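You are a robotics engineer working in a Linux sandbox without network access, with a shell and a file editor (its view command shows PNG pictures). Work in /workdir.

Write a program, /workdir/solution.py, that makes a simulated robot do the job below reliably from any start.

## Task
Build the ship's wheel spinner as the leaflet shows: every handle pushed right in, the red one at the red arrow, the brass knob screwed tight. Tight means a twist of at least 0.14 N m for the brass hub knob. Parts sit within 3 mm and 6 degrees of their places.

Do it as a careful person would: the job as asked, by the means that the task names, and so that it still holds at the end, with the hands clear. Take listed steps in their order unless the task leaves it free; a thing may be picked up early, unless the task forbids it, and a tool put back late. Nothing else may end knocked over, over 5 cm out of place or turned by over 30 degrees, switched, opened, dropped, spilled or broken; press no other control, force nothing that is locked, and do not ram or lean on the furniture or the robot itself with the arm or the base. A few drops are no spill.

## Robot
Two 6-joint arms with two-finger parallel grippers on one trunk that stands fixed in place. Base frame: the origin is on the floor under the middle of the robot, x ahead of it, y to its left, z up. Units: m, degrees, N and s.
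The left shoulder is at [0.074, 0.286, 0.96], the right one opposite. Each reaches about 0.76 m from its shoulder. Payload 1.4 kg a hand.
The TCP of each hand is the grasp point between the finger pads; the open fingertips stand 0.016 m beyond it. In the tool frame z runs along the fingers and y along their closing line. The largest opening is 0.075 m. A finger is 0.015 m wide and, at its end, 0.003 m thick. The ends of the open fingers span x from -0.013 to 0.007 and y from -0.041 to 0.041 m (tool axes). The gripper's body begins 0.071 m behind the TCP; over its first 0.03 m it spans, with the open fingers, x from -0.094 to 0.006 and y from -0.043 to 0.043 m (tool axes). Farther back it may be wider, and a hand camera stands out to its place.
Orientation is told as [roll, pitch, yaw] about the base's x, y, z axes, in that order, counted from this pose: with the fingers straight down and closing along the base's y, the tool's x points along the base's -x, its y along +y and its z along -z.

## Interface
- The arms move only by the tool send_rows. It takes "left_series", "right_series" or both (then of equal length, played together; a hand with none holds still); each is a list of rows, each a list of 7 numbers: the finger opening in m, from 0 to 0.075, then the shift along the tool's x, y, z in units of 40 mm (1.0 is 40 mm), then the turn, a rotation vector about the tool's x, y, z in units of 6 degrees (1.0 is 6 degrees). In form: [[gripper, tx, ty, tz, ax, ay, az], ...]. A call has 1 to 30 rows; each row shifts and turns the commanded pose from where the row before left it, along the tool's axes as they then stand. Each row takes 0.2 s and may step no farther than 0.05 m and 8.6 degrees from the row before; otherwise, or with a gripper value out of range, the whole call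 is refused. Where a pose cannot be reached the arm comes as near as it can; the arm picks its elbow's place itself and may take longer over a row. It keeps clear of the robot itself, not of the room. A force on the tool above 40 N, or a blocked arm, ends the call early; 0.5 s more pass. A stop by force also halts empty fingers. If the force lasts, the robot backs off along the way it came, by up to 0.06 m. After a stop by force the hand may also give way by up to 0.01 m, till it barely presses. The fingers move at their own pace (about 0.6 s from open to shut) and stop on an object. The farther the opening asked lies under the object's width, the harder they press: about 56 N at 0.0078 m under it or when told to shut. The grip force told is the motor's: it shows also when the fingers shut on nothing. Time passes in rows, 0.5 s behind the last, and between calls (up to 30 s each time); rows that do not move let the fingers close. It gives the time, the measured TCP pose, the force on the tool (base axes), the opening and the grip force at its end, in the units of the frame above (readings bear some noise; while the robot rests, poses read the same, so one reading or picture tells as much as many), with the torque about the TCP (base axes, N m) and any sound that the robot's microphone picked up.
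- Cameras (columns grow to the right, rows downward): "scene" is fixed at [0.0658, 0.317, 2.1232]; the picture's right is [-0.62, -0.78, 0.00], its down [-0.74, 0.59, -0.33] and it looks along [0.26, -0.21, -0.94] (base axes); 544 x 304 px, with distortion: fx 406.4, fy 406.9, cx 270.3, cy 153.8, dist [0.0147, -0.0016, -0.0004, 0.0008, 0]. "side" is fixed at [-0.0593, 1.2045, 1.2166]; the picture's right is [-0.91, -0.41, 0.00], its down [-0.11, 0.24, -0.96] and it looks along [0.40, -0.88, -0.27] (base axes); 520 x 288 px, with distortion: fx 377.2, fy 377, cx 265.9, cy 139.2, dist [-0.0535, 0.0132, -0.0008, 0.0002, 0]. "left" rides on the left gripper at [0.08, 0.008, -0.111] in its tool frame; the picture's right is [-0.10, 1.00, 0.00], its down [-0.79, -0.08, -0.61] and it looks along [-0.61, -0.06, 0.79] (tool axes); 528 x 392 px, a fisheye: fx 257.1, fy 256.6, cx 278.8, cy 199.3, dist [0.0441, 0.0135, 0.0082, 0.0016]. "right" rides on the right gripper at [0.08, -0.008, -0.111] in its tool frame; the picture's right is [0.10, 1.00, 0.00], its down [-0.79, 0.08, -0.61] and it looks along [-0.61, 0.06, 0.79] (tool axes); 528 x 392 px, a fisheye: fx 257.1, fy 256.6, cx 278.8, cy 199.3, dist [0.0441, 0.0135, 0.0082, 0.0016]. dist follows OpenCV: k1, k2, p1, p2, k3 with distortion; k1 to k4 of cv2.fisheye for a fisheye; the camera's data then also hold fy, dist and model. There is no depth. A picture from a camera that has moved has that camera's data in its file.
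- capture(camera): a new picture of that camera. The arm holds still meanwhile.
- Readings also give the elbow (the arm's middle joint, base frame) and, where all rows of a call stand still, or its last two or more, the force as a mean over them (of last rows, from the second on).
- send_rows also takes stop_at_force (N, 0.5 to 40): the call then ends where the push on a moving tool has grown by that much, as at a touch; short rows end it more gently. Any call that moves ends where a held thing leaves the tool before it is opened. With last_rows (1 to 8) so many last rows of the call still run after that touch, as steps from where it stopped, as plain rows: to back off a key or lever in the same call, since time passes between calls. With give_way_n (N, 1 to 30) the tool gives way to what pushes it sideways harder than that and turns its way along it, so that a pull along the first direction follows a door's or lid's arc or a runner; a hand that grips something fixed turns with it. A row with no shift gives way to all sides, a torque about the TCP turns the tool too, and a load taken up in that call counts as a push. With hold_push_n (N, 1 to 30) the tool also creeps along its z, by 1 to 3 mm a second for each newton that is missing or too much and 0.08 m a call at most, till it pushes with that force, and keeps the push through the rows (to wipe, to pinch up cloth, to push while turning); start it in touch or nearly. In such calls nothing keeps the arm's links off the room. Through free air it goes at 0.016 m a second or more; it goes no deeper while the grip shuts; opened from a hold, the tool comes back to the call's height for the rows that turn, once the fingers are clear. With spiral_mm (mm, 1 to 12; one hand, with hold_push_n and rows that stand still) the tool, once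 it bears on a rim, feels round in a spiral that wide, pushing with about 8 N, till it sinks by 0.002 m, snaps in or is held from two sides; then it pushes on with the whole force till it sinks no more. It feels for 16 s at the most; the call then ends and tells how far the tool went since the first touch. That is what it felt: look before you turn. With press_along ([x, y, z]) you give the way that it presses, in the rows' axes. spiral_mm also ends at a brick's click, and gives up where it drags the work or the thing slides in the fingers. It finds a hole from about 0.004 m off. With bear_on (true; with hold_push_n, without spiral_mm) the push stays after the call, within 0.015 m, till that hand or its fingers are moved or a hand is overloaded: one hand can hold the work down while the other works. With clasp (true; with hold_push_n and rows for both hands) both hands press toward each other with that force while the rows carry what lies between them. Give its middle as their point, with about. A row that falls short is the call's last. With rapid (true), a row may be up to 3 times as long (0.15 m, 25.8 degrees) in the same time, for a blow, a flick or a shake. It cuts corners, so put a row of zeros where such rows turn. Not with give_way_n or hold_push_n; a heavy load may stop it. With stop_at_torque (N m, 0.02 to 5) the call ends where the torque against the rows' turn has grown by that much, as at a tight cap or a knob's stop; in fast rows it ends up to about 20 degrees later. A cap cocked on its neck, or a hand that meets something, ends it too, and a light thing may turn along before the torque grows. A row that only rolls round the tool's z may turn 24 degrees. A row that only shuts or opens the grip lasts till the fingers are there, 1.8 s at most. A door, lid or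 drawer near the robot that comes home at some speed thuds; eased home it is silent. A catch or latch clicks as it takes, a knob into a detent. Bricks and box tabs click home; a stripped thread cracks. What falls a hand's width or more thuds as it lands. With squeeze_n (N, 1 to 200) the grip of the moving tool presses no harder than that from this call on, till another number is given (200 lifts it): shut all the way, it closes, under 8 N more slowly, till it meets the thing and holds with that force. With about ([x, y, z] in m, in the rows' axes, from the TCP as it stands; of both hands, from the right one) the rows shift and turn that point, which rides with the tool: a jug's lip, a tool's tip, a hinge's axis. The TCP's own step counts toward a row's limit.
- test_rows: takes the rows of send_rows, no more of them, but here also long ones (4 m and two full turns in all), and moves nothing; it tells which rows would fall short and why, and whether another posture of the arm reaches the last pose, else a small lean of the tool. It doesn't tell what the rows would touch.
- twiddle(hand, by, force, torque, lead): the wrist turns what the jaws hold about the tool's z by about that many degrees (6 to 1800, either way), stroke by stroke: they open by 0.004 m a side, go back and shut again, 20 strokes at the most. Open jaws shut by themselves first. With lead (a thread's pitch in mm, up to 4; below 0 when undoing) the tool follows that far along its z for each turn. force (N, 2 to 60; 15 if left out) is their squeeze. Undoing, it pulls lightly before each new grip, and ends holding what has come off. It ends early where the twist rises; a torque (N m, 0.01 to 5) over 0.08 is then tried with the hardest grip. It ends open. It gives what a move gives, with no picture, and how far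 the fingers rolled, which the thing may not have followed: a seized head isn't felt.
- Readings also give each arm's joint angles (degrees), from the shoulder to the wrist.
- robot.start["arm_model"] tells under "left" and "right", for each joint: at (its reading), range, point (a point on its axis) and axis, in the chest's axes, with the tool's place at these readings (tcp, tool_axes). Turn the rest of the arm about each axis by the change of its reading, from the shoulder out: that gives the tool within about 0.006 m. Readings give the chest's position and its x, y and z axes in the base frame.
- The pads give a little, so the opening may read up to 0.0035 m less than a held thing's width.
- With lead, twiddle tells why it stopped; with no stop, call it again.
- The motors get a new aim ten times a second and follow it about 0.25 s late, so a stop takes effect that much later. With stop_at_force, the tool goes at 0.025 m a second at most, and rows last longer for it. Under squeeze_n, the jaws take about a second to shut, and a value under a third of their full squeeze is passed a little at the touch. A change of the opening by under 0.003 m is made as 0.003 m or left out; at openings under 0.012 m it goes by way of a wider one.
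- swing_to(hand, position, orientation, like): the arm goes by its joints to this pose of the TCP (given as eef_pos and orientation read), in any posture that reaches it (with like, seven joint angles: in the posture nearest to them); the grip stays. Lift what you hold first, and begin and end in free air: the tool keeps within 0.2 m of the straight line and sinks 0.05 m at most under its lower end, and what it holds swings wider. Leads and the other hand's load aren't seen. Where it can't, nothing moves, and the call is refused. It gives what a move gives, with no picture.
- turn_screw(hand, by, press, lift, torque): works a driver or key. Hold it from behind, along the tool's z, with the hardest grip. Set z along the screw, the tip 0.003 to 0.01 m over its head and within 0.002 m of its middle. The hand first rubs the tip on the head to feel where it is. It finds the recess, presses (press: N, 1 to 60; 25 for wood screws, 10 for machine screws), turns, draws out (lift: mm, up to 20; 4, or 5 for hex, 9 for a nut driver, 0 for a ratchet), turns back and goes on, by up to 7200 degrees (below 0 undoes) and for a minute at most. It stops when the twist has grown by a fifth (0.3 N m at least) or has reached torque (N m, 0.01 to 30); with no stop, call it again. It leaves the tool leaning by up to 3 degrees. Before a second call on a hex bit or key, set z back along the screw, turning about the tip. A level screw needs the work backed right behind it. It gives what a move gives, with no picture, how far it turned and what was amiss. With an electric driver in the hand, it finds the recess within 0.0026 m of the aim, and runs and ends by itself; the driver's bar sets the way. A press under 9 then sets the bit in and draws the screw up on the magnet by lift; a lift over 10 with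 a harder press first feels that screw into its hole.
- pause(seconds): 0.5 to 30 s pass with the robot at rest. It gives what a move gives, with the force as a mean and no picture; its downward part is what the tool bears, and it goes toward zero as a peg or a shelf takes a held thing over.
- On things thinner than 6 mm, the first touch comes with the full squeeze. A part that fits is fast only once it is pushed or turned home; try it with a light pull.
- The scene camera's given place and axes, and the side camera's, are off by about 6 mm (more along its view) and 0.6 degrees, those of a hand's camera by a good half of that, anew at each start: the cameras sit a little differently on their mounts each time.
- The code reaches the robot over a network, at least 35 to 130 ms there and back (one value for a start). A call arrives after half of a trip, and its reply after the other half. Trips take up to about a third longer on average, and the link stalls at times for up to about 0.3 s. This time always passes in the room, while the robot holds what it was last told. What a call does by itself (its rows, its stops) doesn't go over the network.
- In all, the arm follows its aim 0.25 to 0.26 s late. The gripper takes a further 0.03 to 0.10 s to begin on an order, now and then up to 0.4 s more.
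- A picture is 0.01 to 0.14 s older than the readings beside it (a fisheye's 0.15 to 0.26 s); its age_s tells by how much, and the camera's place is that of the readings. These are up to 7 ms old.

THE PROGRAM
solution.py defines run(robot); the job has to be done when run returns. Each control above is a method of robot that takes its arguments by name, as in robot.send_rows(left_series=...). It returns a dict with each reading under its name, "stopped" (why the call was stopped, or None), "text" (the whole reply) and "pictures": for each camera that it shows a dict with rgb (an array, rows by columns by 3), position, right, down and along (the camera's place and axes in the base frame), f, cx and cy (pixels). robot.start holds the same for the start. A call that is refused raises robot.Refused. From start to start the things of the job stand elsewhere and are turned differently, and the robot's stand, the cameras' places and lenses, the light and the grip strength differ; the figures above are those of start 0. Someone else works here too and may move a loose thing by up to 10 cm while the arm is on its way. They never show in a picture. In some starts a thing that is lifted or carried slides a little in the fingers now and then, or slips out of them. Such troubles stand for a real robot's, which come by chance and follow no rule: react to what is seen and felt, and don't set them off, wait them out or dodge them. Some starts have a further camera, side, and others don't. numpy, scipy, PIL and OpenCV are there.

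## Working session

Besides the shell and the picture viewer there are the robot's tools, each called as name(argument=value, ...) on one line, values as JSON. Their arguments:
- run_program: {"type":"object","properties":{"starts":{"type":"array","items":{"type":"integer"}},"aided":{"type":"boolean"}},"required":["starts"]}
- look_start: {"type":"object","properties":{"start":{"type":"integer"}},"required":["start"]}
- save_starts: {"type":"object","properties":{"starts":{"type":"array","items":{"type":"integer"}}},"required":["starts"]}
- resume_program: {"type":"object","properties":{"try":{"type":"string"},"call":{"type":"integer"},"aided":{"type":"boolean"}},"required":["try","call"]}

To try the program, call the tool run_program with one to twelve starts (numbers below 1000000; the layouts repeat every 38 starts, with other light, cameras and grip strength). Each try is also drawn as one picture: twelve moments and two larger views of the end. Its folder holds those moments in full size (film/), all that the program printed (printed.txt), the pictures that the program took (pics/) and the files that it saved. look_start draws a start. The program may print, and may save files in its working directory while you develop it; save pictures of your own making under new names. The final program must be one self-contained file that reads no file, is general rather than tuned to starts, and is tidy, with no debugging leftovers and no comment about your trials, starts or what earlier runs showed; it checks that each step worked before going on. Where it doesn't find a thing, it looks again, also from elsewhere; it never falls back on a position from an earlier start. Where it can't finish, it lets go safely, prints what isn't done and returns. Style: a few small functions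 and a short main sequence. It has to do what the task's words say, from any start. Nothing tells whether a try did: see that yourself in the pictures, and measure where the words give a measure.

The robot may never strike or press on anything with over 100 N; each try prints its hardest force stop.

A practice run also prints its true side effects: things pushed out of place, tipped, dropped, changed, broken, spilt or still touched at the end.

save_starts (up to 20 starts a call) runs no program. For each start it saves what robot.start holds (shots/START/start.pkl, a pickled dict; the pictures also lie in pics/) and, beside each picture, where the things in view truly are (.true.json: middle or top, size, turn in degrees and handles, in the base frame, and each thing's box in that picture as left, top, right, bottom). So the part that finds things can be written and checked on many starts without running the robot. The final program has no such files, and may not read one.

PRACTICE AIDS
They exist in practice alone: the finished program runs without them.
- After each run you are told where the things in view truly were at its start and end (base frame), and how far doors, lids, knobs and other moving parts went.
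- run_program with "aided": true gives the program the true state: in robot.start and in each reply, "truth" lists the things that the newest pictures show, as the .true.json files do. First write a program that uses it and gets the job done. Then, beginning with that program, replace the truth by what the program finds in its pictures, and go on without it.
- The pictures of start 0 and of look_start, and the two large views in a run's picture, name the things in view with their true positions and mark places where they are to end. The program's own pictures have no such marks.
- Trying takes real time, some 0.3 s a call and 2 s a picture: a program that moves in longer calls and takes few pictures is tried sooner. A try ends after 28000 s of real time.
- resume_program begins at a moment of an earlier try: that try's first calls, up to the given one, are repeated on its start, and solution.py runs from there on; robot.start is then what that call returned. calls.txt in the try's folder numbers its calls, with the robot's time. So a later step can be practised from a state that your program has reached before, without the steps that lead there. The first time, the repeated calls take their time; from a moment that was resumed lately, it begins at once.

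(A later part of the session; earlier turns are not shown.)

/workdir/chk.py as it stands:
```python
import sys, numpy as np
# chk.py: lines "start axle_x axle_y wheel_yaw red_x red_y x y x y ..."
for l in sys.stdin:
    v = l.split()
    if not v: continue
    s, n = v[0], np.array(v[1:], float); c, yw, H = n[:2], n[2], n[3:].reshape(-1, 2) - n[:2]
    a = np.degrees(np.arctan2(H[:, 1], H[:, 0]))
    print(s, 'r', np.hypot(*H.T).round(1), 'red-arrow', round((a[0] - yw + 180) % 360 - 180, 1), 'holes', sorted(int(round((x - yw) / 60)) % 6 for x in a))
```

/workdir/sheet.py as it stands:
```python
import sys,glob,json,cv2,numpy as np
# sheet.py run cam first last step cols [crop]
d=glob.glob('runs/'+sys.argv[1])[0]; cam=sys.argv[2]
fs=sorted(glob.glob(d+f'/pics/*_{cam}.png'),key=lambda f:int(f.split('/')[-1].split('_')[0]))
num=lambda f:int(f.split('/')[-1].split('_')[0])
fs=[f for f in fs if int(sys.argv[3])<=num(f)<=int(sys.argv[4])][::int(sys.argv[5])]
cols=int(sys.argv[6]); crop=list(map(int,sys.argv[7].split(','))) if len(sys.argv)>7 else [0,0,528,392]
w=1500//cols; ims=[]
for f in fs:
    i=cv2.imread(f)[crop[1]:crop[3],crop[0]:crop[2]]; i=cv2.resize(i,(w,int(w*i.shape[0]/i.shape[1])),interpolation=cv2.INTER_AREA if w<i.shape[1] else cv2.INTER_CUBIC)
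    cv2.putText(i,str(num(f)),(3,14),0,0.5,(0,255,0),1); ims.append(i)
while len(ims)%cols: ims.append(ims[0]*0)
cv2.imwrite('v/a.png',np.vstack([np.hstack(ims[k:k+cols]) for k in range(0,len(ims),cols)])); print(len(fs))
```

run_program(starts=[249,259,260,261,262,263,264,265,266,267,268,269])

```text
start 249: the program ran to its end; ended at 941 s after 584 calls; force stops 0; side effects: none; picture: runs/058_start249/film.png
truly, at the start (base frame, m): numbered spinner base middle [0.413, 0.088, 0.797], turned -106.0 degrees; ship wheel middle [0.377, 0.425, 0.78], turned 178.0 degrees; wheel handle middle [0.315, -0.162, 0.788], turned 173.0 degrees; wheel handle middle [0.317, -0.287, 0.788], turned 173.0 degrees; wheel handle middle [0.373, -0.161, 0.788], turned 173.0 degrees; red wheel handle middle [0.375, -0.286, 0.788], turned 173.0 degrees; wheel handle middle [0.431, -0.16, 0.788], turned 173.0 degrees; wheel handle middle [0.433, -0.285, 0.788], turned 173.0 degrees; brass hub knob middle [0.476, -0.183, 0.781], turned 97.0 degrees; handle board middle [0.396, -0.224, 0.773], turned -89.0 degrees; striped menu card middle [0.627, -0.354, 0.799], turned -121.0 degrees; spinner leaflet middle [0.67, 0.08, 0.893], turned -90.0 degrees; wrapped lifebuoy biscuit middle [0.644, -0.487, 0.831], turned -119.0 degrees; wrapped whale biscuit middle [0.704, -0.385, 0.831], turned -119.0 degrees
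truly, at the end (base frame, m): numbered spinner base middle [0.422, 0.096, 0.797], turned -113.0 degrees; ship wheel middle [0.422, 0.097, 0.811], turned -72.0 degrees; wheel handle middle [0.49, 0.171, 0.81], turned 148.0 degrees; wheel handle middle [0.323, 0.117, 0.81], turned 68.0 degrees; wheel handle middle [0.521, 0.076, 0.81], turned -113.0 degrees; red wheel handle middle [0.454, 0.0, 0.81], turned -174.0 degrees; wheel handle middle [0.39, 0.193, 0.81], turned 8.0 degrees; wheel handle middle [0.354, 0.022, 0.81], turned 125.0 degrees; brass hub knob middle [0.422, 0.096, 0.836], turned -173.0 degrees; handle board middle [0.396, -0.224, 0.773], turned -89.0 degrees; wheel board middle [0.404, 0.413, 0.771], turned -86.0 degrees; striped menu card middle [0.627, -0.354, 0.799], turned -121.0 degrees; striped menu card middle [0.644, 0.456, 0.802], turned -55.0 degrees; side plate middle [0.38, -0.64, 0.77], turned -90.0 degrees; wrapped lifebuoy biscuit middle [0.644, -0.487, 0.831], turned -119.0 degrees; wrapped lifebuoy biscuit middle [0.645, -0.486, 0.813], turned -122.0 degrees

start 259: the program ran to its end; ended at 948 s after 645 calls; force stops 0; side effects: none; picture: runs/058_start259/film.png
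truly, at the start (base frame, m): numbered spinner base middle [0.447, 0.14, 0.797], turned -78.0 degrees; ship wheel middle [0.44, 0.444, 0.78], turned 60.0 degrees; wheel handle middle [0.364, -0.128, 0.788], turned 171.0 degrees; wheel handle middle [0.363, -0.253, 0.788], turned 171.0 degrees; wheel handle middle [0.422, -0.129, 0.788], turned 171.0 degrees; red wheel handle middle [0.421, -0.254, 0.788], turned 171.0 degrees; wheel handle middle [0.48, -0.129, 0.788], turned 171.0 degrees; wheel handle middle [0.479, -0.254, 0.788], turned 171.0 degrees; brass hub knob middle [0.532, -0.163, 0.781], turned -91.0 degrees; handle board middle [0.443, -0.192, 0.773], turned -91.0 degrees
truly, at the end (base frame, m): numbered spinner base middle [0.455, 0.151, 0.797], turned -84.0 degrees; ship wheel middle [0.455, 0.151, 0.811], turned -69.0 degrees; wheel handle middle [0.518, 0.23, 0.81], turned -50.0 degrees; wheel handle middle [0.355, 0.168, 0.81], turned 68.0 degrees; wheel handle middle [0.555, 0.135, 0.81], turned -110.0 degrees; red wheel handle middle [0.489, 0.056, 0.81], turned 31.0 degrees; wheel handle middle [0.419, 0.246, 0.81], turned 9.0 degrees; wheel handle middle [0.39, 0.073, 0.81], turned 128.0 degrees; brass hub knob middle [0.455, 0.151, 0.836], turned 2.0 degrees; handle board middle [0.442, -0.192, 0.773], turned -91.0 degrees; wheel board middle [0.44, 0.444, 0.771], turned -90.0 degrees; side plate middle [0.43, -0.59, 0.77], turned -90.0 degrees; striped menu card middle [0.677, -0.304, 0.799], turned -121.0 degrees; wrapped lifebuoy biscuit middle [0.694, -0.437, 0.831], turned -119.0 degrees; wrapped lifebuoy biscuit middle [0.695, -0.436, 0.813], turned -122.0 degrees; wrapped sailboat biscuit middle [0.695, -0.437, 0.795], turned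 -123.0 degrees

start 260: the program ran to its end; ended at 885 s after 583 calls; force stops 0; side effects: none; picture: runs/058_start260/film.png
truly, at the start (base frame, m): numbered spinner base middle [0.478, 0.166, 0.797], turned 99.0 degrees; ship wheel middle [0.398, 0.533, 0.78], turned -39.0 degrees; wheel handle middle [0.382, -0.102, 0.788], turned 172.0 degrees; wheel handle middle [0.382, -0.227, 0.788], turned 172.0 degrees; wheel handle middle [0.44, -0.102, 0.788], turned 172.0 degrees; red wheel handle middle [0.44, -0.227, 0.788], turned 172.0 degrees; wheel handle middle [0.498, -0.102, 0.788], turned 172.0 degrees; wheel handle middle [0.498, -0.227, 0.788], turned 172.0 degrees; brass hub knob middle [0.579, -0.128, 0.781], turned 87.0 degrees; handle board middle [0.462, -0.165, 0.773], turned -90.0 degrees; spinner leaflet middle [0.72, 0.13, 0.893], turned -90.0 degrees; wheel board middle [0.462, 0.465, 0.771], turned -90.0 degrees
truly, at the end (base frame, m): numbered spinner base middle [0.484, 0.177, 0.797], turned 94.0 degrees; ship wheel middle [0.484, 0.177, 0.811], turned -73.0 degrees; wheel handle middle [0.553, 0.251, 0.81], turned -56.0 degrees; wheel handle middle [0.385, 0.201, 0.81], turned 64.0 degrees; wheel handle middle [0.583, 0.155, 0.81], turned -115.0 degrees; red wheel handle middle [0.513, 0.081, 0.81], turned -176.0 degrees; wheel handle middle [0.455, 0.274, 0.81], turned 4.0 degrees; wheel handle middle [0.415, 0.103, 0.81], turned 124.0 degrees; brass hub knob middle [0.484, 0.177, 0.836], turned 179.0 degrees; handle board middle [0.462, -0.165, 0.773], turned -90.0 degrees; wheel board middle [0.462, 0.465, 0.771], turned -90.0 degrees; side plate middle [0.43, -0.59, 0.77], turned -90.0 degrees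; striped menu card middle [0.677, -0.304, 0.799], turned -121.0 degrees; wrapped lifebuoy biscuit middle [0.694, -0.437, 0.831], turned -119.0 degrees; wrapped lifebuoy biscuit middle [0.695, -0.436, 0.813], turned -122.0 degrees; wrapped sailboat biscuit middle [0.695, -0.437, 0.795], turned -123.0 degrees

start 261: the program ran to its end; ended at 963 s after 623 calls; force stops 0; side effects: none; picture: runs/058_start261/film.png
truly, at the start (base frame, m): numbered spinner base middle [0.507, 0.186, 0.797], turned 79.0 degrees; ship wheel middle [0.465, 0.521, 0.78], turned -90.0 degrees; wheel handle middle [0.426, -0.059, 0.788], turned 174.0 degrees; wheel handle middle [0.431, -0.184, 0.788], turned 174.0 degrees; wheel handle middle [0.484, -0.056, 0.788], turned 174.0 degrees; red wheel handle middle [0.489, -0.181, 0.788], turned 174.0 degrees; wheel handle middle [0.542, -0.054, 0.788], turned 174.0 degrees; wheel handle middle [0.547, -0.179, 0.788], turned 174.0 degrees; brass hub knob middle [0.595, -0.085, 0.781], turned -88.0 degrees; handle board middle [0.508, -0.119, 0.773], turned -88.0 degrees
truly, at the end (base frame, m): numbered spinner base middle [0.512, 0.192, 0.797], turned 78.0 degrees; ship wheel middle [0.512, 0.193, 0.811], turned -74.0 degrees; wheel handle middle [0.582, 0.266, 0.81], turned -55.0 degrees; wheel handle middle [0.414, 0.216, 0.81], turned 65.0 degrees; wheel handle middle [0.61, 0.169, 0.81], turned -114.0 degrees; red wheel handle middle [0.54, 0.095, 0.81], turned -176.0 degrees; wheel handle middle [0.483, 0.29, 0.81], turned 6.0 degrees; wheel handle middle [0.442, 0.12, 0.81], turned 124.0 degrees; brass hub knob middle [0.512, 0.192, 0.836], turned 5.0 degrees; handle board middle [0.507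, -0.119, 0.773], turned -88.0 degrees; wheel board middle [0.5, 0.516, 0.771], turned -85.0 degrees; side plate middle [0.48, -0.54, 0.77], turned -90.0 degrees; striped menu card middle [0.727, -0.254, 0.799], turned -121.0 degrees

start 262: the program ran to its end; ended at 1004 s after 634 calls; force stops 0; side effects: none; picture: runs/058_start262/film.png
truly, at the start (base frame, m): numbered spinner base middle [0.519, 0.057, 0.797], turned -99.0 degrees; ship wheel middle [0.444, 0.421, 0.78], turned -63.0 degrees; wheel handle middle [0.417, -0.179, 0.788], turned 178.0 degrees; wheel handle middle [0.431, -0.304, 0.788], turned 178.0 degrees; wheel handle middle [0.475, -0.173, 0.788], turned 178.0 degrees; red wheel handle middle [0.489, -0.298, 0.788], turned 178.0 degrees; wheel handle middle [0.533, -0.167, 0.788], turned 178.0 degrees; wheel handle middle [0.546, -0.291, 0.788], turned 178.0 degrees; brass hub knob middle [0.588, -0.194, 0.781], turned -84.0 degrees; handle board middle [0.504, -0.234, 0.773], turned -84.0 degrees
truly, at the end (base frame, m): numbered spinner base middle [0.525, 0.065, 0.797], turned -100.0 degrees; ship wheel middle [0.525, 0.065, 0.811], turned -83.0 degrees; wheel handle middle [0.606, 0.126, 0.81], turned -66.0 degrees; wheel handle middle [0.431, 0.104, 0.81], turned 57.0 degrees; wheel handle middle [0.618, 0.025, 0.81], turned 78.0 degrees; red wheel handle middle [0.537, -0.036, 0.81], turned 18.0 degrees; wheel handle middle [0.512, 0.165, 0.81], turned -4.0 degrees; wheel handle middle [0.444, 0.004, 0.81], turned 114.0 degrees; brass hub knob middle [0.525, 0.065, 0.836], turned -6.0 degrees; wheel board middle [0.487, 0.394, 0.771], turned -91.0 degrees; handle board middle [0.502, -0.234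, 0.773], turned -84.0 degrees; side plate middle [0.48, -0.64, 0.77], turned -90.0 degrees; striped menu card middle [0.727, -0.354, 0.799], turned -121.0 degrees

start 263: the program ran to its end; ended at 975 s after 634 calls; force stops 0; side effects: none; picture: runs/058_start263/film.png
truly, at the start (base frame, m): numbered spinner base middle [0.518, 0.183, 0.797], turned -96.0 degrees; ship wheel middle [0.494, 0.539, 0.78], turned 60.0 degrees; wheel handle middle [0.427, -0.062, 0.788], turned 172.0 degrees; wheel handle middle [0.427, -0.187, 0.788], turned 172.0 degrees; wheel handle middle [0.485, -0.062, 0.788], turned 172.0 degrees; red wheel handle middle [0.485, -0.187, 0.788], turned 172.0 degrees; wheel handle middle [0.543, -0.062, 0.788], turned 172.0 degrees; wheel handle middle [0.543, -0.187, 0.788], turned 172.0 degrees; brass hub knob middle [0.595, -0.096, 0.781], turned -90.0 degrees; side plate middle [0.48, -0.54, 0.77], turned -90.0 degrees; handle board middle [0.507, -0.126, 0.773], turned -90.0 degrees
truly, at the end (base frame, m): numbered spinner base middle [0.525, 0.194, 0.797], turned -102.0 degrees; ship wheel middle [0.525, 0.194, 0.811], turned -76.0 degrees; wheel handle middle [0.598, 0.265, 0.81], turned -57.0 degrees; wheel handle middle [0.428, 0.223, 0.81], turned 61.0 degrees; wheel handle middle [0.623, 0.166, 0.81], turned -120.0 degrees; red wheel handle middle [0.548, 0.096, 0.81], turned 179.0 degrees; wheel handle middle [0.501, 0.292, 0.81], turned 3.0 degrees; wheel handle middle [0.453, 0.124, 0.81], turned 117.0 degrees; brass hub knob middle [0.525, 0.194, 0.836], turned -3.0 degrees; handle board middle [0.507, -0.126, 0.773], turned -90.0 degrees; side plate middle [0.48, -0.54, 0.77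], turned -90.0 degrees; wheel board middle [0.494, 0.539, 0.771], turned -90.0 degrees; striped menu card middle [0.727, -0.254, 0.799], turned -121.0 degrees

start 264: the program ran to its end; ended at 1152 s after 747 calls; force stops 0; side effects: none; picture: runs/058_start264/film.png
truly, at the start (base frame, m): numbered spinner base middle [0.491, 0.129, 0.797], turned 86.0 degrees; ship wheel middle [0.499, 0.42, 0.78], turned 54.0 degrees; wheel handle middle [0.426, -0.109, 0.788], turned 172.0 degrees; wheel handle middle [0.425, -0.234, 0.788], turned 172.0 degrees; wheel handle middle [0.484, -0.109, 0.788], turned 172.0 degrees; red wheel handle middle [0.483, -0.234, 0.788], turned 172.0 degrees; wheel handle middle [0.542, -0.109, 0.788], turned 172.0 degrees; wheel handle middle [0.541, -0.234, 0.788], turned 172.0 degrees; brass hub knob middle [0.594, -0.142, 0.781], turned -90.0 degrees; side plate middle [0.48, -0.64, 0.77], turned -90.0 degrees; handle board middle [0.506, -0.172, 0.773], turned -90.0 degrees
truly, at the end (base frame, m): numbered spinner base middle [0.501, 0.145, 0.797], turned 74.0 degrees; ship wheel middle [0.5, 0.144, 0.811], turned -75.0 degrees; wheel handle middle [0.571, 0.216, 0.81], turned -55.0 degrees; wheel handle middle [0.403, 0.17, 0.81], turned 64.0 degrees; wheel handle middle [0.598, 0.118, 0.81], turned -116.0 degrees; red wheel handle middle [0.527, 0.046, 0.81], turned -177.0 degrees; wheel handle middle [0.475, 0.242, 0.81], turned -155.0 degrees; wheel handle middle [0.429, 0.073, 0.81], turned 106.0 degrees; brass hub knob middle [0.501, 0.145, 0.836], turned -88.0 degrees; wheel board middle [0.499, 0.42, 0.771], turned -96.0 degrees; handle board middle [0.506, -0.172, 0.773], turned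 -90.0 degrees; side plate middle [0.48, -0.64, 0.77], turned -90.0 degrees; striped menu card middle [0.727, -0.354, 0.799], turned -121.0 degrees
Trying again, because the knob is not to be seen in the hand.

start 265: the program ran to its end; ended at 942 s after 647 calls; force stops 0; side effects: none; picture: runs/058_start265/film.png
truly, at the start (base frame, m): numbered spinner base middle [0.457, 0.101, 0.797], turned -90.0 degrees; ship wheel middle [0.445, 0.439, 0.78], turned 57.0 degrees; wheel handle middle [0.38, -0.135, 0.788], turned 166.0 degrees; wheel handle middle [0.367, -0.26, 0.788], turned 166.0 degrees; wheel handle middle [0.438, -0.142, 0.788], turned 166.0 degrees; red wheel handle middle [0.425, -0.266, 0.788], turned 166.0 degrees; wheel handle middle [0.495, -0.148, 0.788], turned 166.0 degrees; wheel handle middle [0.482, -0.272, 0.788], turned 166.0 degrees; brass hub knob middle [0.546, -0.196, 0.781], turned -60.0 degrees; side plate middle [0.43, -0.64, 0.77], turned -90.0 degrees; handle board middle [0.453, -0.207, 0.773], turned -96.0 degrees
truly, at the end (base frame, m): numbered spinner base middle [0.461, 0.117, 0.797], turned -98.0 degrees; ship wheel middle [0.462, 0.117, 0.811], turned -75.0 degrees; wheel handle middle [0.533, 0.189, 0.81], turned -57.0 degrees; wheel handle middle [0.364, 0.143, 0.81], turned 62.0 degrees; wheel handle middle [0.56, 0.091, 0.81], turned -117.0 degrees; red wheel handle middle [0.487, 0.019, 0.81], turned 25.0 degrees; wheel handle middle [0.435, 0.215, 0.81], turned 2.0 degrees; wheel handle middle [0.39, 0.045, 0.81], turned 122.0 degrees; brass hub knob middle [0.461, 0.117, 0.836], turned 32.0 degrees; handle board middle [0.451, -0.207, 0.773], turned -96.0 degrees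; wheel board middle [0.445, 0.439, 0.771], turned -93.0 degrees; striped menu card middle [0.677, -0.354, 0.799], turned -121.0 degrees; side plate middle [0.43, -0.64, 0.77], turned -90.0 degrees; striped menu card middle [0.694, 0.456, 0.802], turned -55.0 degrees; wrapped lifebuoy biscuit middle [0.694, -0.487, 0.831], turned -119.0 degrees; wrapped lifebuoy biscuit middle [0.695, -0.486, 0.813], turned -122.0 degrees

start 266: the program ran to its end; ended at 1145 s after 742 calls; force stops 0; side effects: none; picture: runs/058_start266/film.png
truly, at the start (base frame, m): numbered spinner base middle [0.515, 0.097, 0.797], turned -84.0 degrees; ship wheel middle [0.475, 0.397, 0.78], turned -86.0 degrees; wheel handle middle [0.432, -0.152, 0.788], turned 172.0 degrees; wheel handle middle [0.432, -0.277, 0.788], turned 172.0 degrees; wheel handle middle [0.49, -0.152, 0.788], turned 172.0 degrees; red wheel handle middle [0.49, -0.277, 0.788], turned 172.0 degrees; wheel handle middle [0.548, -0.152, 0.788], turned 172.0 degrees; wheel handle middle [0.548, -0.277, 0.788], turned 172.0 degrees; brass hub knob middle [0.625, -0.181, 0.781], turned -116.0 degrees; side plate middle [0.48, -0.64, 0.77], turned -90.0 degrees; handle board middle [0.512, -0.215, 0.773], turned -90.0 degrees
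truly, at the end (base frame, m): numbered spinner base middle [0.537, 0.11, 0.797], turned -84.0 degrees; ship wheel middle [0.537, 0.11, 0.811], turned -82.0 degrees; wheel handle middle [0.617, 0.173, 0.81], turned 141.0 degrees; wheel handle middle [0.443, 0.149, 0.81], turned 54.0 degrees; wheel handle middle [0.631, 0.073, 0.81], turned -123.0 degrees; red wheel handle middle [0.551, 0.01, 0.81], turned 176.0 degrees; wheel handle middle [0.523, 0.211, 0.81], turned -5.0 degrees; wheel handle middle [0.457, 0.048, 0.81], turned 116.0 degrees; brass hub knob middle [0.537, 0.11, 0.836], turned -24.0 degrees; handle board middle [0.511, -0.215, 0.773], turned -90.0 degrees; wheel board middle [0.499, 0.446, 0.771], turned -89.0 degrees; side plate middle [0.48, -0.64, 0.77], turned -90.0 degrees; striped menu card middle [0.727, -0.354, 0.799], turned -121.0 degrees
Trying again, because a handle is not right in.
Trying again, because a handle is not right in.
Trying again, because a handle is not right in.
Trying again, because a handle is not right in.

start 267: the program ran to its end; ended at 928 s after 617 calls; force stops 0; side effects: none; picture: runs/058_start267/film.png
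truly, at the start (base frame, m): numbered spinner base middle [0.43, 0.209, 0.797], turned -91.0 degrees; ship wheel middle [0.389, 0.553, 0.78], turned 153.0 degrees; wheel handle middle [0.382, -0.052, 0.788], turned 172.0 degrees; wheel handle middle [0.382, -0.177, 0.788], turned 172.0 degrees; wheel handle middle [0.44, -0.052, 0.788], turned 172.0 degrees; red wheel handle middle [0.44, -0.177, 0.788], turned 172.0 degrees; wheel handle middle [0.498, -0.052, 0.788], turned 172.0 degrees; wheel handle middle [0.498, -0.177, 0.788], turned 172.0 degrees; brass hub knob middle [0.576, -0.082, 0.781], turned -64.0 degrees; side plate middle [0.43, -0.54, 0.77], turned -90.0 degrees; handle board middle [0.462, -0.115, 0.773], turned -90.0 degrees; spinner leaflet middle [0.72, 0.18, 0.893], turned -90.0 degrees
truly, at the end (base frame, m): numbered spinner base middle [0.434, 0.219, 0.797], turned -94.0 degrees; ship wheel middle [0.434, 0.219, 0.811], turned -67.0 degrees; wheel handle middle [0.496, 0.3, 0.81], turned 154.0 degrees; wheel handle middle [0.333, 0.231, 0.81], turned 73.0 degrees; wheel handle middle [0.534, 0.206, 0.81], turned 95.0 degrees; red wheel handle middle [0.474, 0.126, 0.81], turned -169.0 degrees; wheel handle middle [0.394, 0.312, 0.81], turned 12.0 degrees; wheel handle middle [0.373, 0.138, 0.81], turned 131.0 degrees; brass hub knob middle [0.434, 0.219, 0.836], turned 36.0 degrees; handle board middle [0.461, -0.115, 0.773], turned -90.0 degrees; side plate middle [0.43, -0.54, 0.77], turned -90.0 degrees; wheel board middle [0.445, 0.538, 0.771], turned -88.0 degrees; striped menu card middle [0.677, -0.254, 0.799], turned -121.0 degrees; wrapped lifebuoy biscuit middle [0.694, -0.387, 0.831], turned -119.0 degrees; wrapped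 lifebuoy biscuit middle [0.695, -0.386, 0.813], turned -122.0 degrees; wrapped sailboat biscuit middle [0.695, -0.387, 0.795], turned -123.0 degrees

start 268: the program ran to its end; ended at 1009 s after 668 calls; force stops 0; side effects: none; picture: runs/058_start268/film.png
truly, at the start (base frame, m): numbered spinner base middle [0.474, 0.085, 0.797], turned -113.0 degrees; ship wheel middle [0.468, 0.477, 0.78], turned -25.0 degrees; wheel handle middle [0.433, -0.186, 0.788], turned 171.0 degrees; wheel handle middle [0.431, -0.311, 0.788], turned 171.0 degrees; wheel handle middle [0.491, -0.187, 0.788], turned 171.0 degrees; red wheel handle middle [0.489, -0.312, 0.788], turned 171.0 degrees; wheel handle middle [0.549, -0.188, 0.788], turned 171.0 degrees; wheel handle middle [0.547, -0.313, 0.788], turned 171.0 degrees; brass hub knob middle [0.6, -0.222, 0.781], turned -91.0 degrees; side plate middle [0.48, -0.64, 0.77], turned -90.0 degrees; handle board middle [0.512, -0.251, 0.773], turned -91.0 degrees
truly, at the end (base frame, m): numbered spinner base middle [0.477, 0.095, 0.797], turned -125.0 degrees; ship wheel middle [0.477, 0.095, 0.811], turned -82.0 degrees; wheel handle middle [0.557, 0.158, 0.81], turned -63.0 degrees; wheel handle middle [0.383, 0.133, 0.81], turned 56.0 degrees; wheel handle middle [0.571, 0.058, 0.81], turned -123.0 degrees; red wheel handle middle [0.491, -0.005, 0.81], turned 175.0 degrees; wheel handle middle [0.463, 0.196, 0.81], turned -3.0 degrees; wheel handle middle [0.398, 0.033, 0.81], turned 116.0 degrees; brass hub knob middle [0.477, 0.095, 0.836], turned -11.0 degrees; handle board middle [0.511, -0.251, 0.773], turned -91.0 degrees; wheel board middle [0.495, 0.427, 0.771], turned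 -91.0 degrees; side plate middle [0.48, -0.64, 0.77], turned -90.0 degrees; striped menu card middle [0.727, -0.354, 0.799], turned -121.0 degrees
Trying again, because a part slipped out of the fingers.

start 269: the program ran to its end; ended at 952 s after 634 calls; force stops 0; side effects: none; picture: runs/058_start269/film.png
truly, at the start (base frame, m): numbered spinner base middle [0.371, 0.093, 0.797], turned 130.0 degrees; ship wheel middle [0.37, 0.449, 0.78], turned 156.0 degrees; wheel handle middle [0.332, -0.152, 0.788], turned 172.0 degrees; wheel handle middle [0.332, -0.277, 0.788], turned 172.0 degrees; wheel handle middle [0.39, -0.152, 0.788], turned 172.0 degrees; red wheel handle middle [0.39, -0.277, 0.788], turned 172.0 degrees; wheel handle middle [0.448, -0.152, 0.788], turned 172.0 degrees; wheel handle middle [0.448, -0.277, 0.788], turned 172.0 degrees; brass hub knob middle [0.515, -0.19, 0.781], turned 177.0 degrees; handle board middle [0.412, -0.215, 0.773], turned -90.0 degrees; striped menu card middle [0.627, -0.354, 0.799], turned -121.0 degrees; spinner leaflet middle [0.67, 0.08, 0.893], turned -90.0 degrees; wrapped whale biscuit middle [0.704, -0.385, 0.831], turned -119.0 degrees; wheel board middle [0.412, 0.415, 0.771], turned -90.0 degrees; wrapped lifebuoy biscuit middle [0.644, -0.487, 0.831], turned -119.0 degrees
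truly, at the end (base frame, m): numbered spinner base middle [0.374, 0.109, 0.797], turned 127.0 degrees; ship wheel middle [0.374, 0.109, 0.811], turned -66.0 degrees; wheel handle middle [0.433, 0.192, 0.81], turned -46.0 degrees; wheel handle middle [0.332, 0.201, 0.81], turned 14.0 degrees; wheel handle middle [0.475, 0.1, 0.81], turned -107.0 degrees; red wheel handle middle [0.416, 0.017, 0.81], turned -166.0 degrees; wheel handle middle [0.273, 0.119, 0.81], turned 73.0 degrees; wheel handle middle [0.315, 0.027, 0.81], turned 132.0 degrees; brass hub knob middle [0.374, 0.109, 0.836], turned -82.0 degrees; handle board middle [0.412, -0.215, 0.773], turned -90.0 degrees; wheel board middle [0.412, 0.415, 0.771], turned -90.0 degrees; striped menu card middle [0.627, -0.354, 0.799], turned -121.0 degrees; striped menu card middle [0.644, 0.456, 0.802], turned -55.0 degrees; side plate middle [0.38, -0.64, 0.77], turned -90.0 degrees; wrapped lifebuoy biscuit middle [0.644, -0.487, 0.831], turned -119.0 degrees; wrapped lifebuoy biscuit middle [0.645, -0.486, 0.813], turned -122.0 degrees
```

```bash
cd /workdir && cp solution.py solution_058.py && python3 chk.py <<'EOF'
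249 422 97 -72 454 0 490 171 323 117 521 76 390 193 354 22
259 455 151 -69 489 56 518 230 355 168 555 135 419 246 390 73
260 484 177 -73 513 81 553 251 385 201 583 155 455 274 415 103
261 512 193 -74 540 95 582 266 414 216 610 169 483 290 442 120
262 525 65 -83 537 -36 606 126 431 104 618 25 512 165 444 4
263 525 194 -76 548 96 598 265 428 223 623 166 501 292 453 124
264 500 144 -75 527 46 571 216 403 170 598 118 475 242 429 73
265 462 117 -75 487 19 533 189 364 143 560 91 435 215 390 45
266 537 110 -82 551 10 617 173 443 149 631 73 523 211 457 48
267 434 219 -67 474 126 496 300 333 231 534 206 394 312 373 138
268 477 95 -82 491 -5 557 158 383 133 571 58 463 196 398 33
269 374 109 -66 416 17 433 192 332 201 475 100 273 119 315 27
EOF
ls runs/058_start264/pics | grep png | tr '\n' ' ' | cut -c1-600; python3 sheet.py 058_start264 left 85 175 1 5 130,0,430,280
```

```text
249 r [102.1 100.5 101.  101.2 101.2 101.2] red-arrow 0.3 holes [0, 1, 2, 3, 4, 5]
259 r [100.9 101.  101.4 101.3 101.6 101.5] red-arrow -1.3 holes [0, 1, 2, 3, 4, 5]
260 r [100.3 101.2 101.9 101.4 101.2 101.2] red-arrow -0.2 holes [0, 1, 2, 3, 4, 5]
261 r [101.9 101.1 100.7 100.9 101.2 101.1] red-arrow -0.1 holes [0, 1, 2, 3, 4, 5]
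262 r [101.7 101.4 101.8 101.2 100.8 101.4] red-arrow -0.2 holes [0, 1, 2, 3, 4, 5]
263 r [100.7 101.8 101.2 101.9 100.9 100.4] red-arrow -0.8 holes [0, 1, 2, 3, 4, 5]
264 r [101.7 101.1 100.4 101.4 101.1 100.4] red-arrow 0.4 holes [0, 1, 2, 3, 4, 5]
265 r [101.1 101.1 101.4 101.4 101.7 101.8] red-arrow -0.7 holes [0, 1, 2, 3, 4, 5]
266 r [101.  101.8 101.8 101.  102.  101.2] red-arrow -0.0 holes [0, 1, 2, 3, 4, 5]
267 r [101.2 102.  101.7 100.8 101.2 101.4] red-arrow 0.3 holes [0, 1, 2, 3, 4, 5]
268 r [101.  101.8 101.4 101.  102.  100.4] red-arrow -0.0 holes [0, 1, 2, 3, 4, 5]
269 r [101.1 101.8 101.1 101.4 101.5 101. ] red-arrow 0.5 holes [0, 1, 2, 3, 4, 5]
000_left.png 000_right.png 000_scene.png 000_side.png 004_right.png 009_left.png 013_left.png 017_left.png 022_left.png 026_left.png 032_left.png 037_left.png 042_left.png 045_left.png 050_left.png 053_left.png 057_left.png 064_left.png 068_left.png 072_left.png 078_left.png 085_right.png 091_right.png 094_right.png 099_right.png 114_left.png 117_left.png 121_left.png 125_left.png 130_left.png 136_left.png 148_left.png 152_left.png 155_left.png 160_left.png 165_left.png 169_left.png 178_left.png 184_left.png 192_left.png 201_left.png 210_left.png 218_left.png 226_left.png 235_left.png 243_left
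12
```

View /workdir/v/a.png

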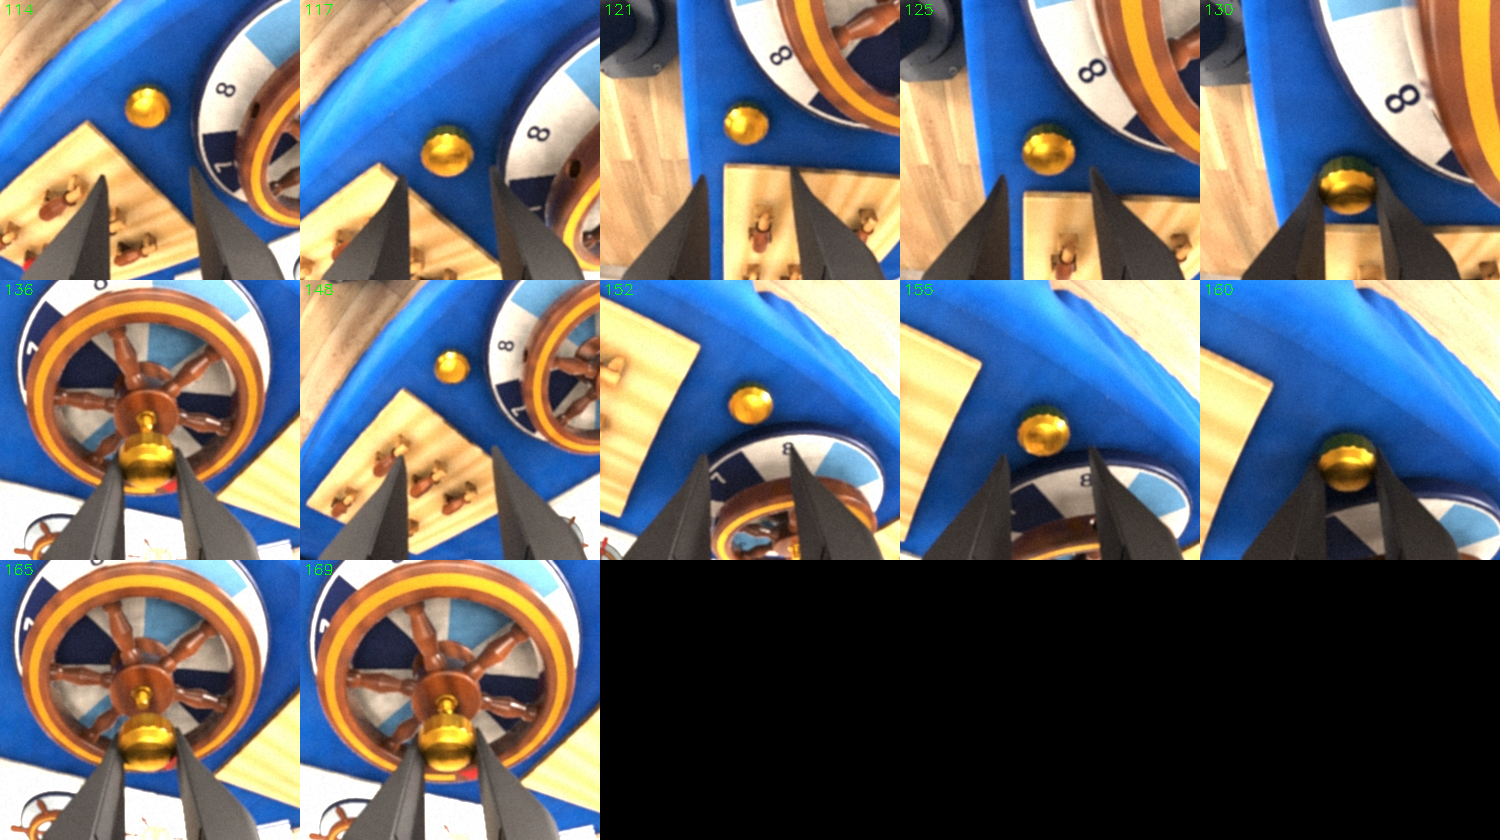

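```bash
cd /workdir && sed -n '/^def see_held_handle/,/^# -.* the job/p' solution.py; ls runs/058_start266/pics | grep png | sed 's/.png//; s/_left/L/; s/_right/R/' | sort -n | tr '\n' ' ' | cut -c1-1200
```

```text
def see_held_handle(job, gripped):
    """Finds the hole and the handle in the hand; returns the peg's tip in the axes of the hole."""
    hand = job.right
    view = hand.look()
    handle, share = track(view, HELD_HANDLE, hand.pose @ gripped)
    if share > 0.35:
        hand.held = inv(hand.pose) @ handle
    if not see_spinner(job, hand, view.without(hand.pose @ hand.held, HANDLE_SHAPES, 1), FIXED):
        raise Failed("the base is not to be seen under the handle")
    tip = apply(inv(in_hole(job.wheel, 0)) @ hand.pose @ hand.held, (PEG_TIP, 0, 0)) - PEG_TIP * X
    return tip


def try_hole(job, gripped, aside):
    """Aims the peg a little aside of the hole's middle and pushes; tells whether it went in."""
    hand = job.right
    for depth, within in ((-0.015, 0.003), (-0.003, 0.0008)):
        for _ in range(6):
            hand.move(in_hole(job.wheel, depth) @ shift(0, *aside) @ inv(hand.held), within, 0.01)
            if np.hypot(*(see_held_handle(job, gripped)[1:] - aside) * (1, 0.7)) < within:
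                break
    for force in (PUSH, PUSH + 2):
        hand.push(in_hole(job.wheel, 0)[:3, 0], force, 12)
        depth, _, rise = see_held_handle(job, gripped)
        if depth < 0.0025 or rise < -0.012:
            return False
        if depth > HOME - 0.0025:
            break
    return depth > HOME - 0.005


def insert_handle(job):
    """The peg is aimed high, since it slides down under the push, and differently each time that it meets the rim."""
    hand, gripped = job.right, job.right.held
    hand.travel(above(in_hole(job.wheel, -0.04), 0.015) @ inv(gripped), TABLE + 0.075)
    see_held_handle(job, gripped)
    for aside in ((0, 2), (0, 2), (-1.2, 2.2), (1.2, 2.2), (0, 3.5), (0, 0)):
        try:
            if try_hole(job, gripped, np.array(aside) / 1000):
                job.started, hand.held = True, None
                return
        finally:
            if hand.held is not None:
                hand.move(in_hole(job.wheel, -0.02) @ inv(hand.held), 0.005, 0.008)
        see_spinner(job, job.left, job.left.look(), GRIPPED)
        see_held_handle(job, gripped)
    raise Failed("a handle does not go into its hole")


def handle_depth(job, view):
    """How deep a handle is seen in the hole, or None."""
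    handle, share = max((track(view, HANDLE, in_hole(job.wheel, depth), IN_HOLE) for depth in (HOME, HOME / 2)),
                        key=lambda found: found[1])
    depth = (inv(in_hole(job.wheel, 0)) @ handle)[0, 3]
    return depth if share > 0.35 else None


def push_again(job):
    """Takes hold of a handle that stands proud, and pushes harder than before."""
    hand, lean = job.right, handle_lean(job, in_hole(job.wheel, HOME))
    hand.opening = HANDLE_OPENING
    hand.travel(above(handle_grip(in_hole(job.wheel, HOME), lean), 0.045), CLEAR, 0.006)
    view = hand.look()
    depth = handle_depth(job, view) if see_spinner(job, hand, view, FIXED) else None
    if depth is not None:
        take(hand, handle_grip(in_hole(job.wheel, depth), lean), HANDLE_WIDTH)
        hand.push(in_hole(job.wheel, 0)[:3, 0], PUSH + 4 * job.failures, 10)


def check_handle(job):
    """Looks from above whether the handle is right in."""
    job.left.opening = OPEN
    for view in views(job.left, job.wheel, False):
        depth = handle_depth(job, view) if see_spinner(job, job.left, view) else None
        if depth is not None and depth < HOME - 0.0002 - 0.0004 * min(job.failures, 3):
            raise Failed("a handle is not right in")
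        if depth is not None:
            return
    job.started = False
    raise Failed("a handle is not in its hole")


def fit_handle(job):
    if job.started:
        present_hole(job)
        push_again(job)
    else:
        colour = "brown" if job.handles else "red"
        cradle = find_handle(job, colour)
        present_hole(job)
        pick_handle(job, colour, cradle)
        try:
            insert_handle(job)
        finally:
            if job.right.held is not None:
                lay_down(job, cradle)
    let_go(job.right, HANDLE_OPENING)
    gaze(job.right, job.board @ shift(-0.03))
    let_go(job.left, RIM_OPENING)
    check_handle(job)
    job.wheel, job.handles = job.wheel @ turn(Z, 60), job.handles + 1


# ---------------------------------------------------------------- the job
000L 000R 000_scene 000_side 004R 009L 013L 018L 021L 027L 032L 036L 039L 043L 046L 052L 059R 064R 068R 073R 089L 093L 097L 103L 107L 114L 119L 125L 135L 143L 151L 159L 167L 175L 183L 190L 198L 205L 213L 221L 228L 236L 244L 251L 258L 266L 273L 281L 289L 296L 301L 305R 309L 314L 318R 321R 329R 332R 336R 342R 345R 348R 360L 366L 371L 376R 391L 394R 399L 406L 410R 413R 420R 423R 430R 435R 438R 441R 452L 455R 460L 466L 470R 473R 480R 483R 486R 490R 496R 502R 505R 515L 521L 528L 532R 548L 551R 556L 563L 568R 571R 578R 582R 588R 595R 598R 608L 611R 615L 622L 626R 629R 637R 640R 643R 649R 654R 657R 660R 670L 677L 683L 687R 696L 702L 710L 714R 729L 732R 736L 745L 749R 752R 760R 764R 767R 771R 774R 780R 784R 787R 798L 
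```

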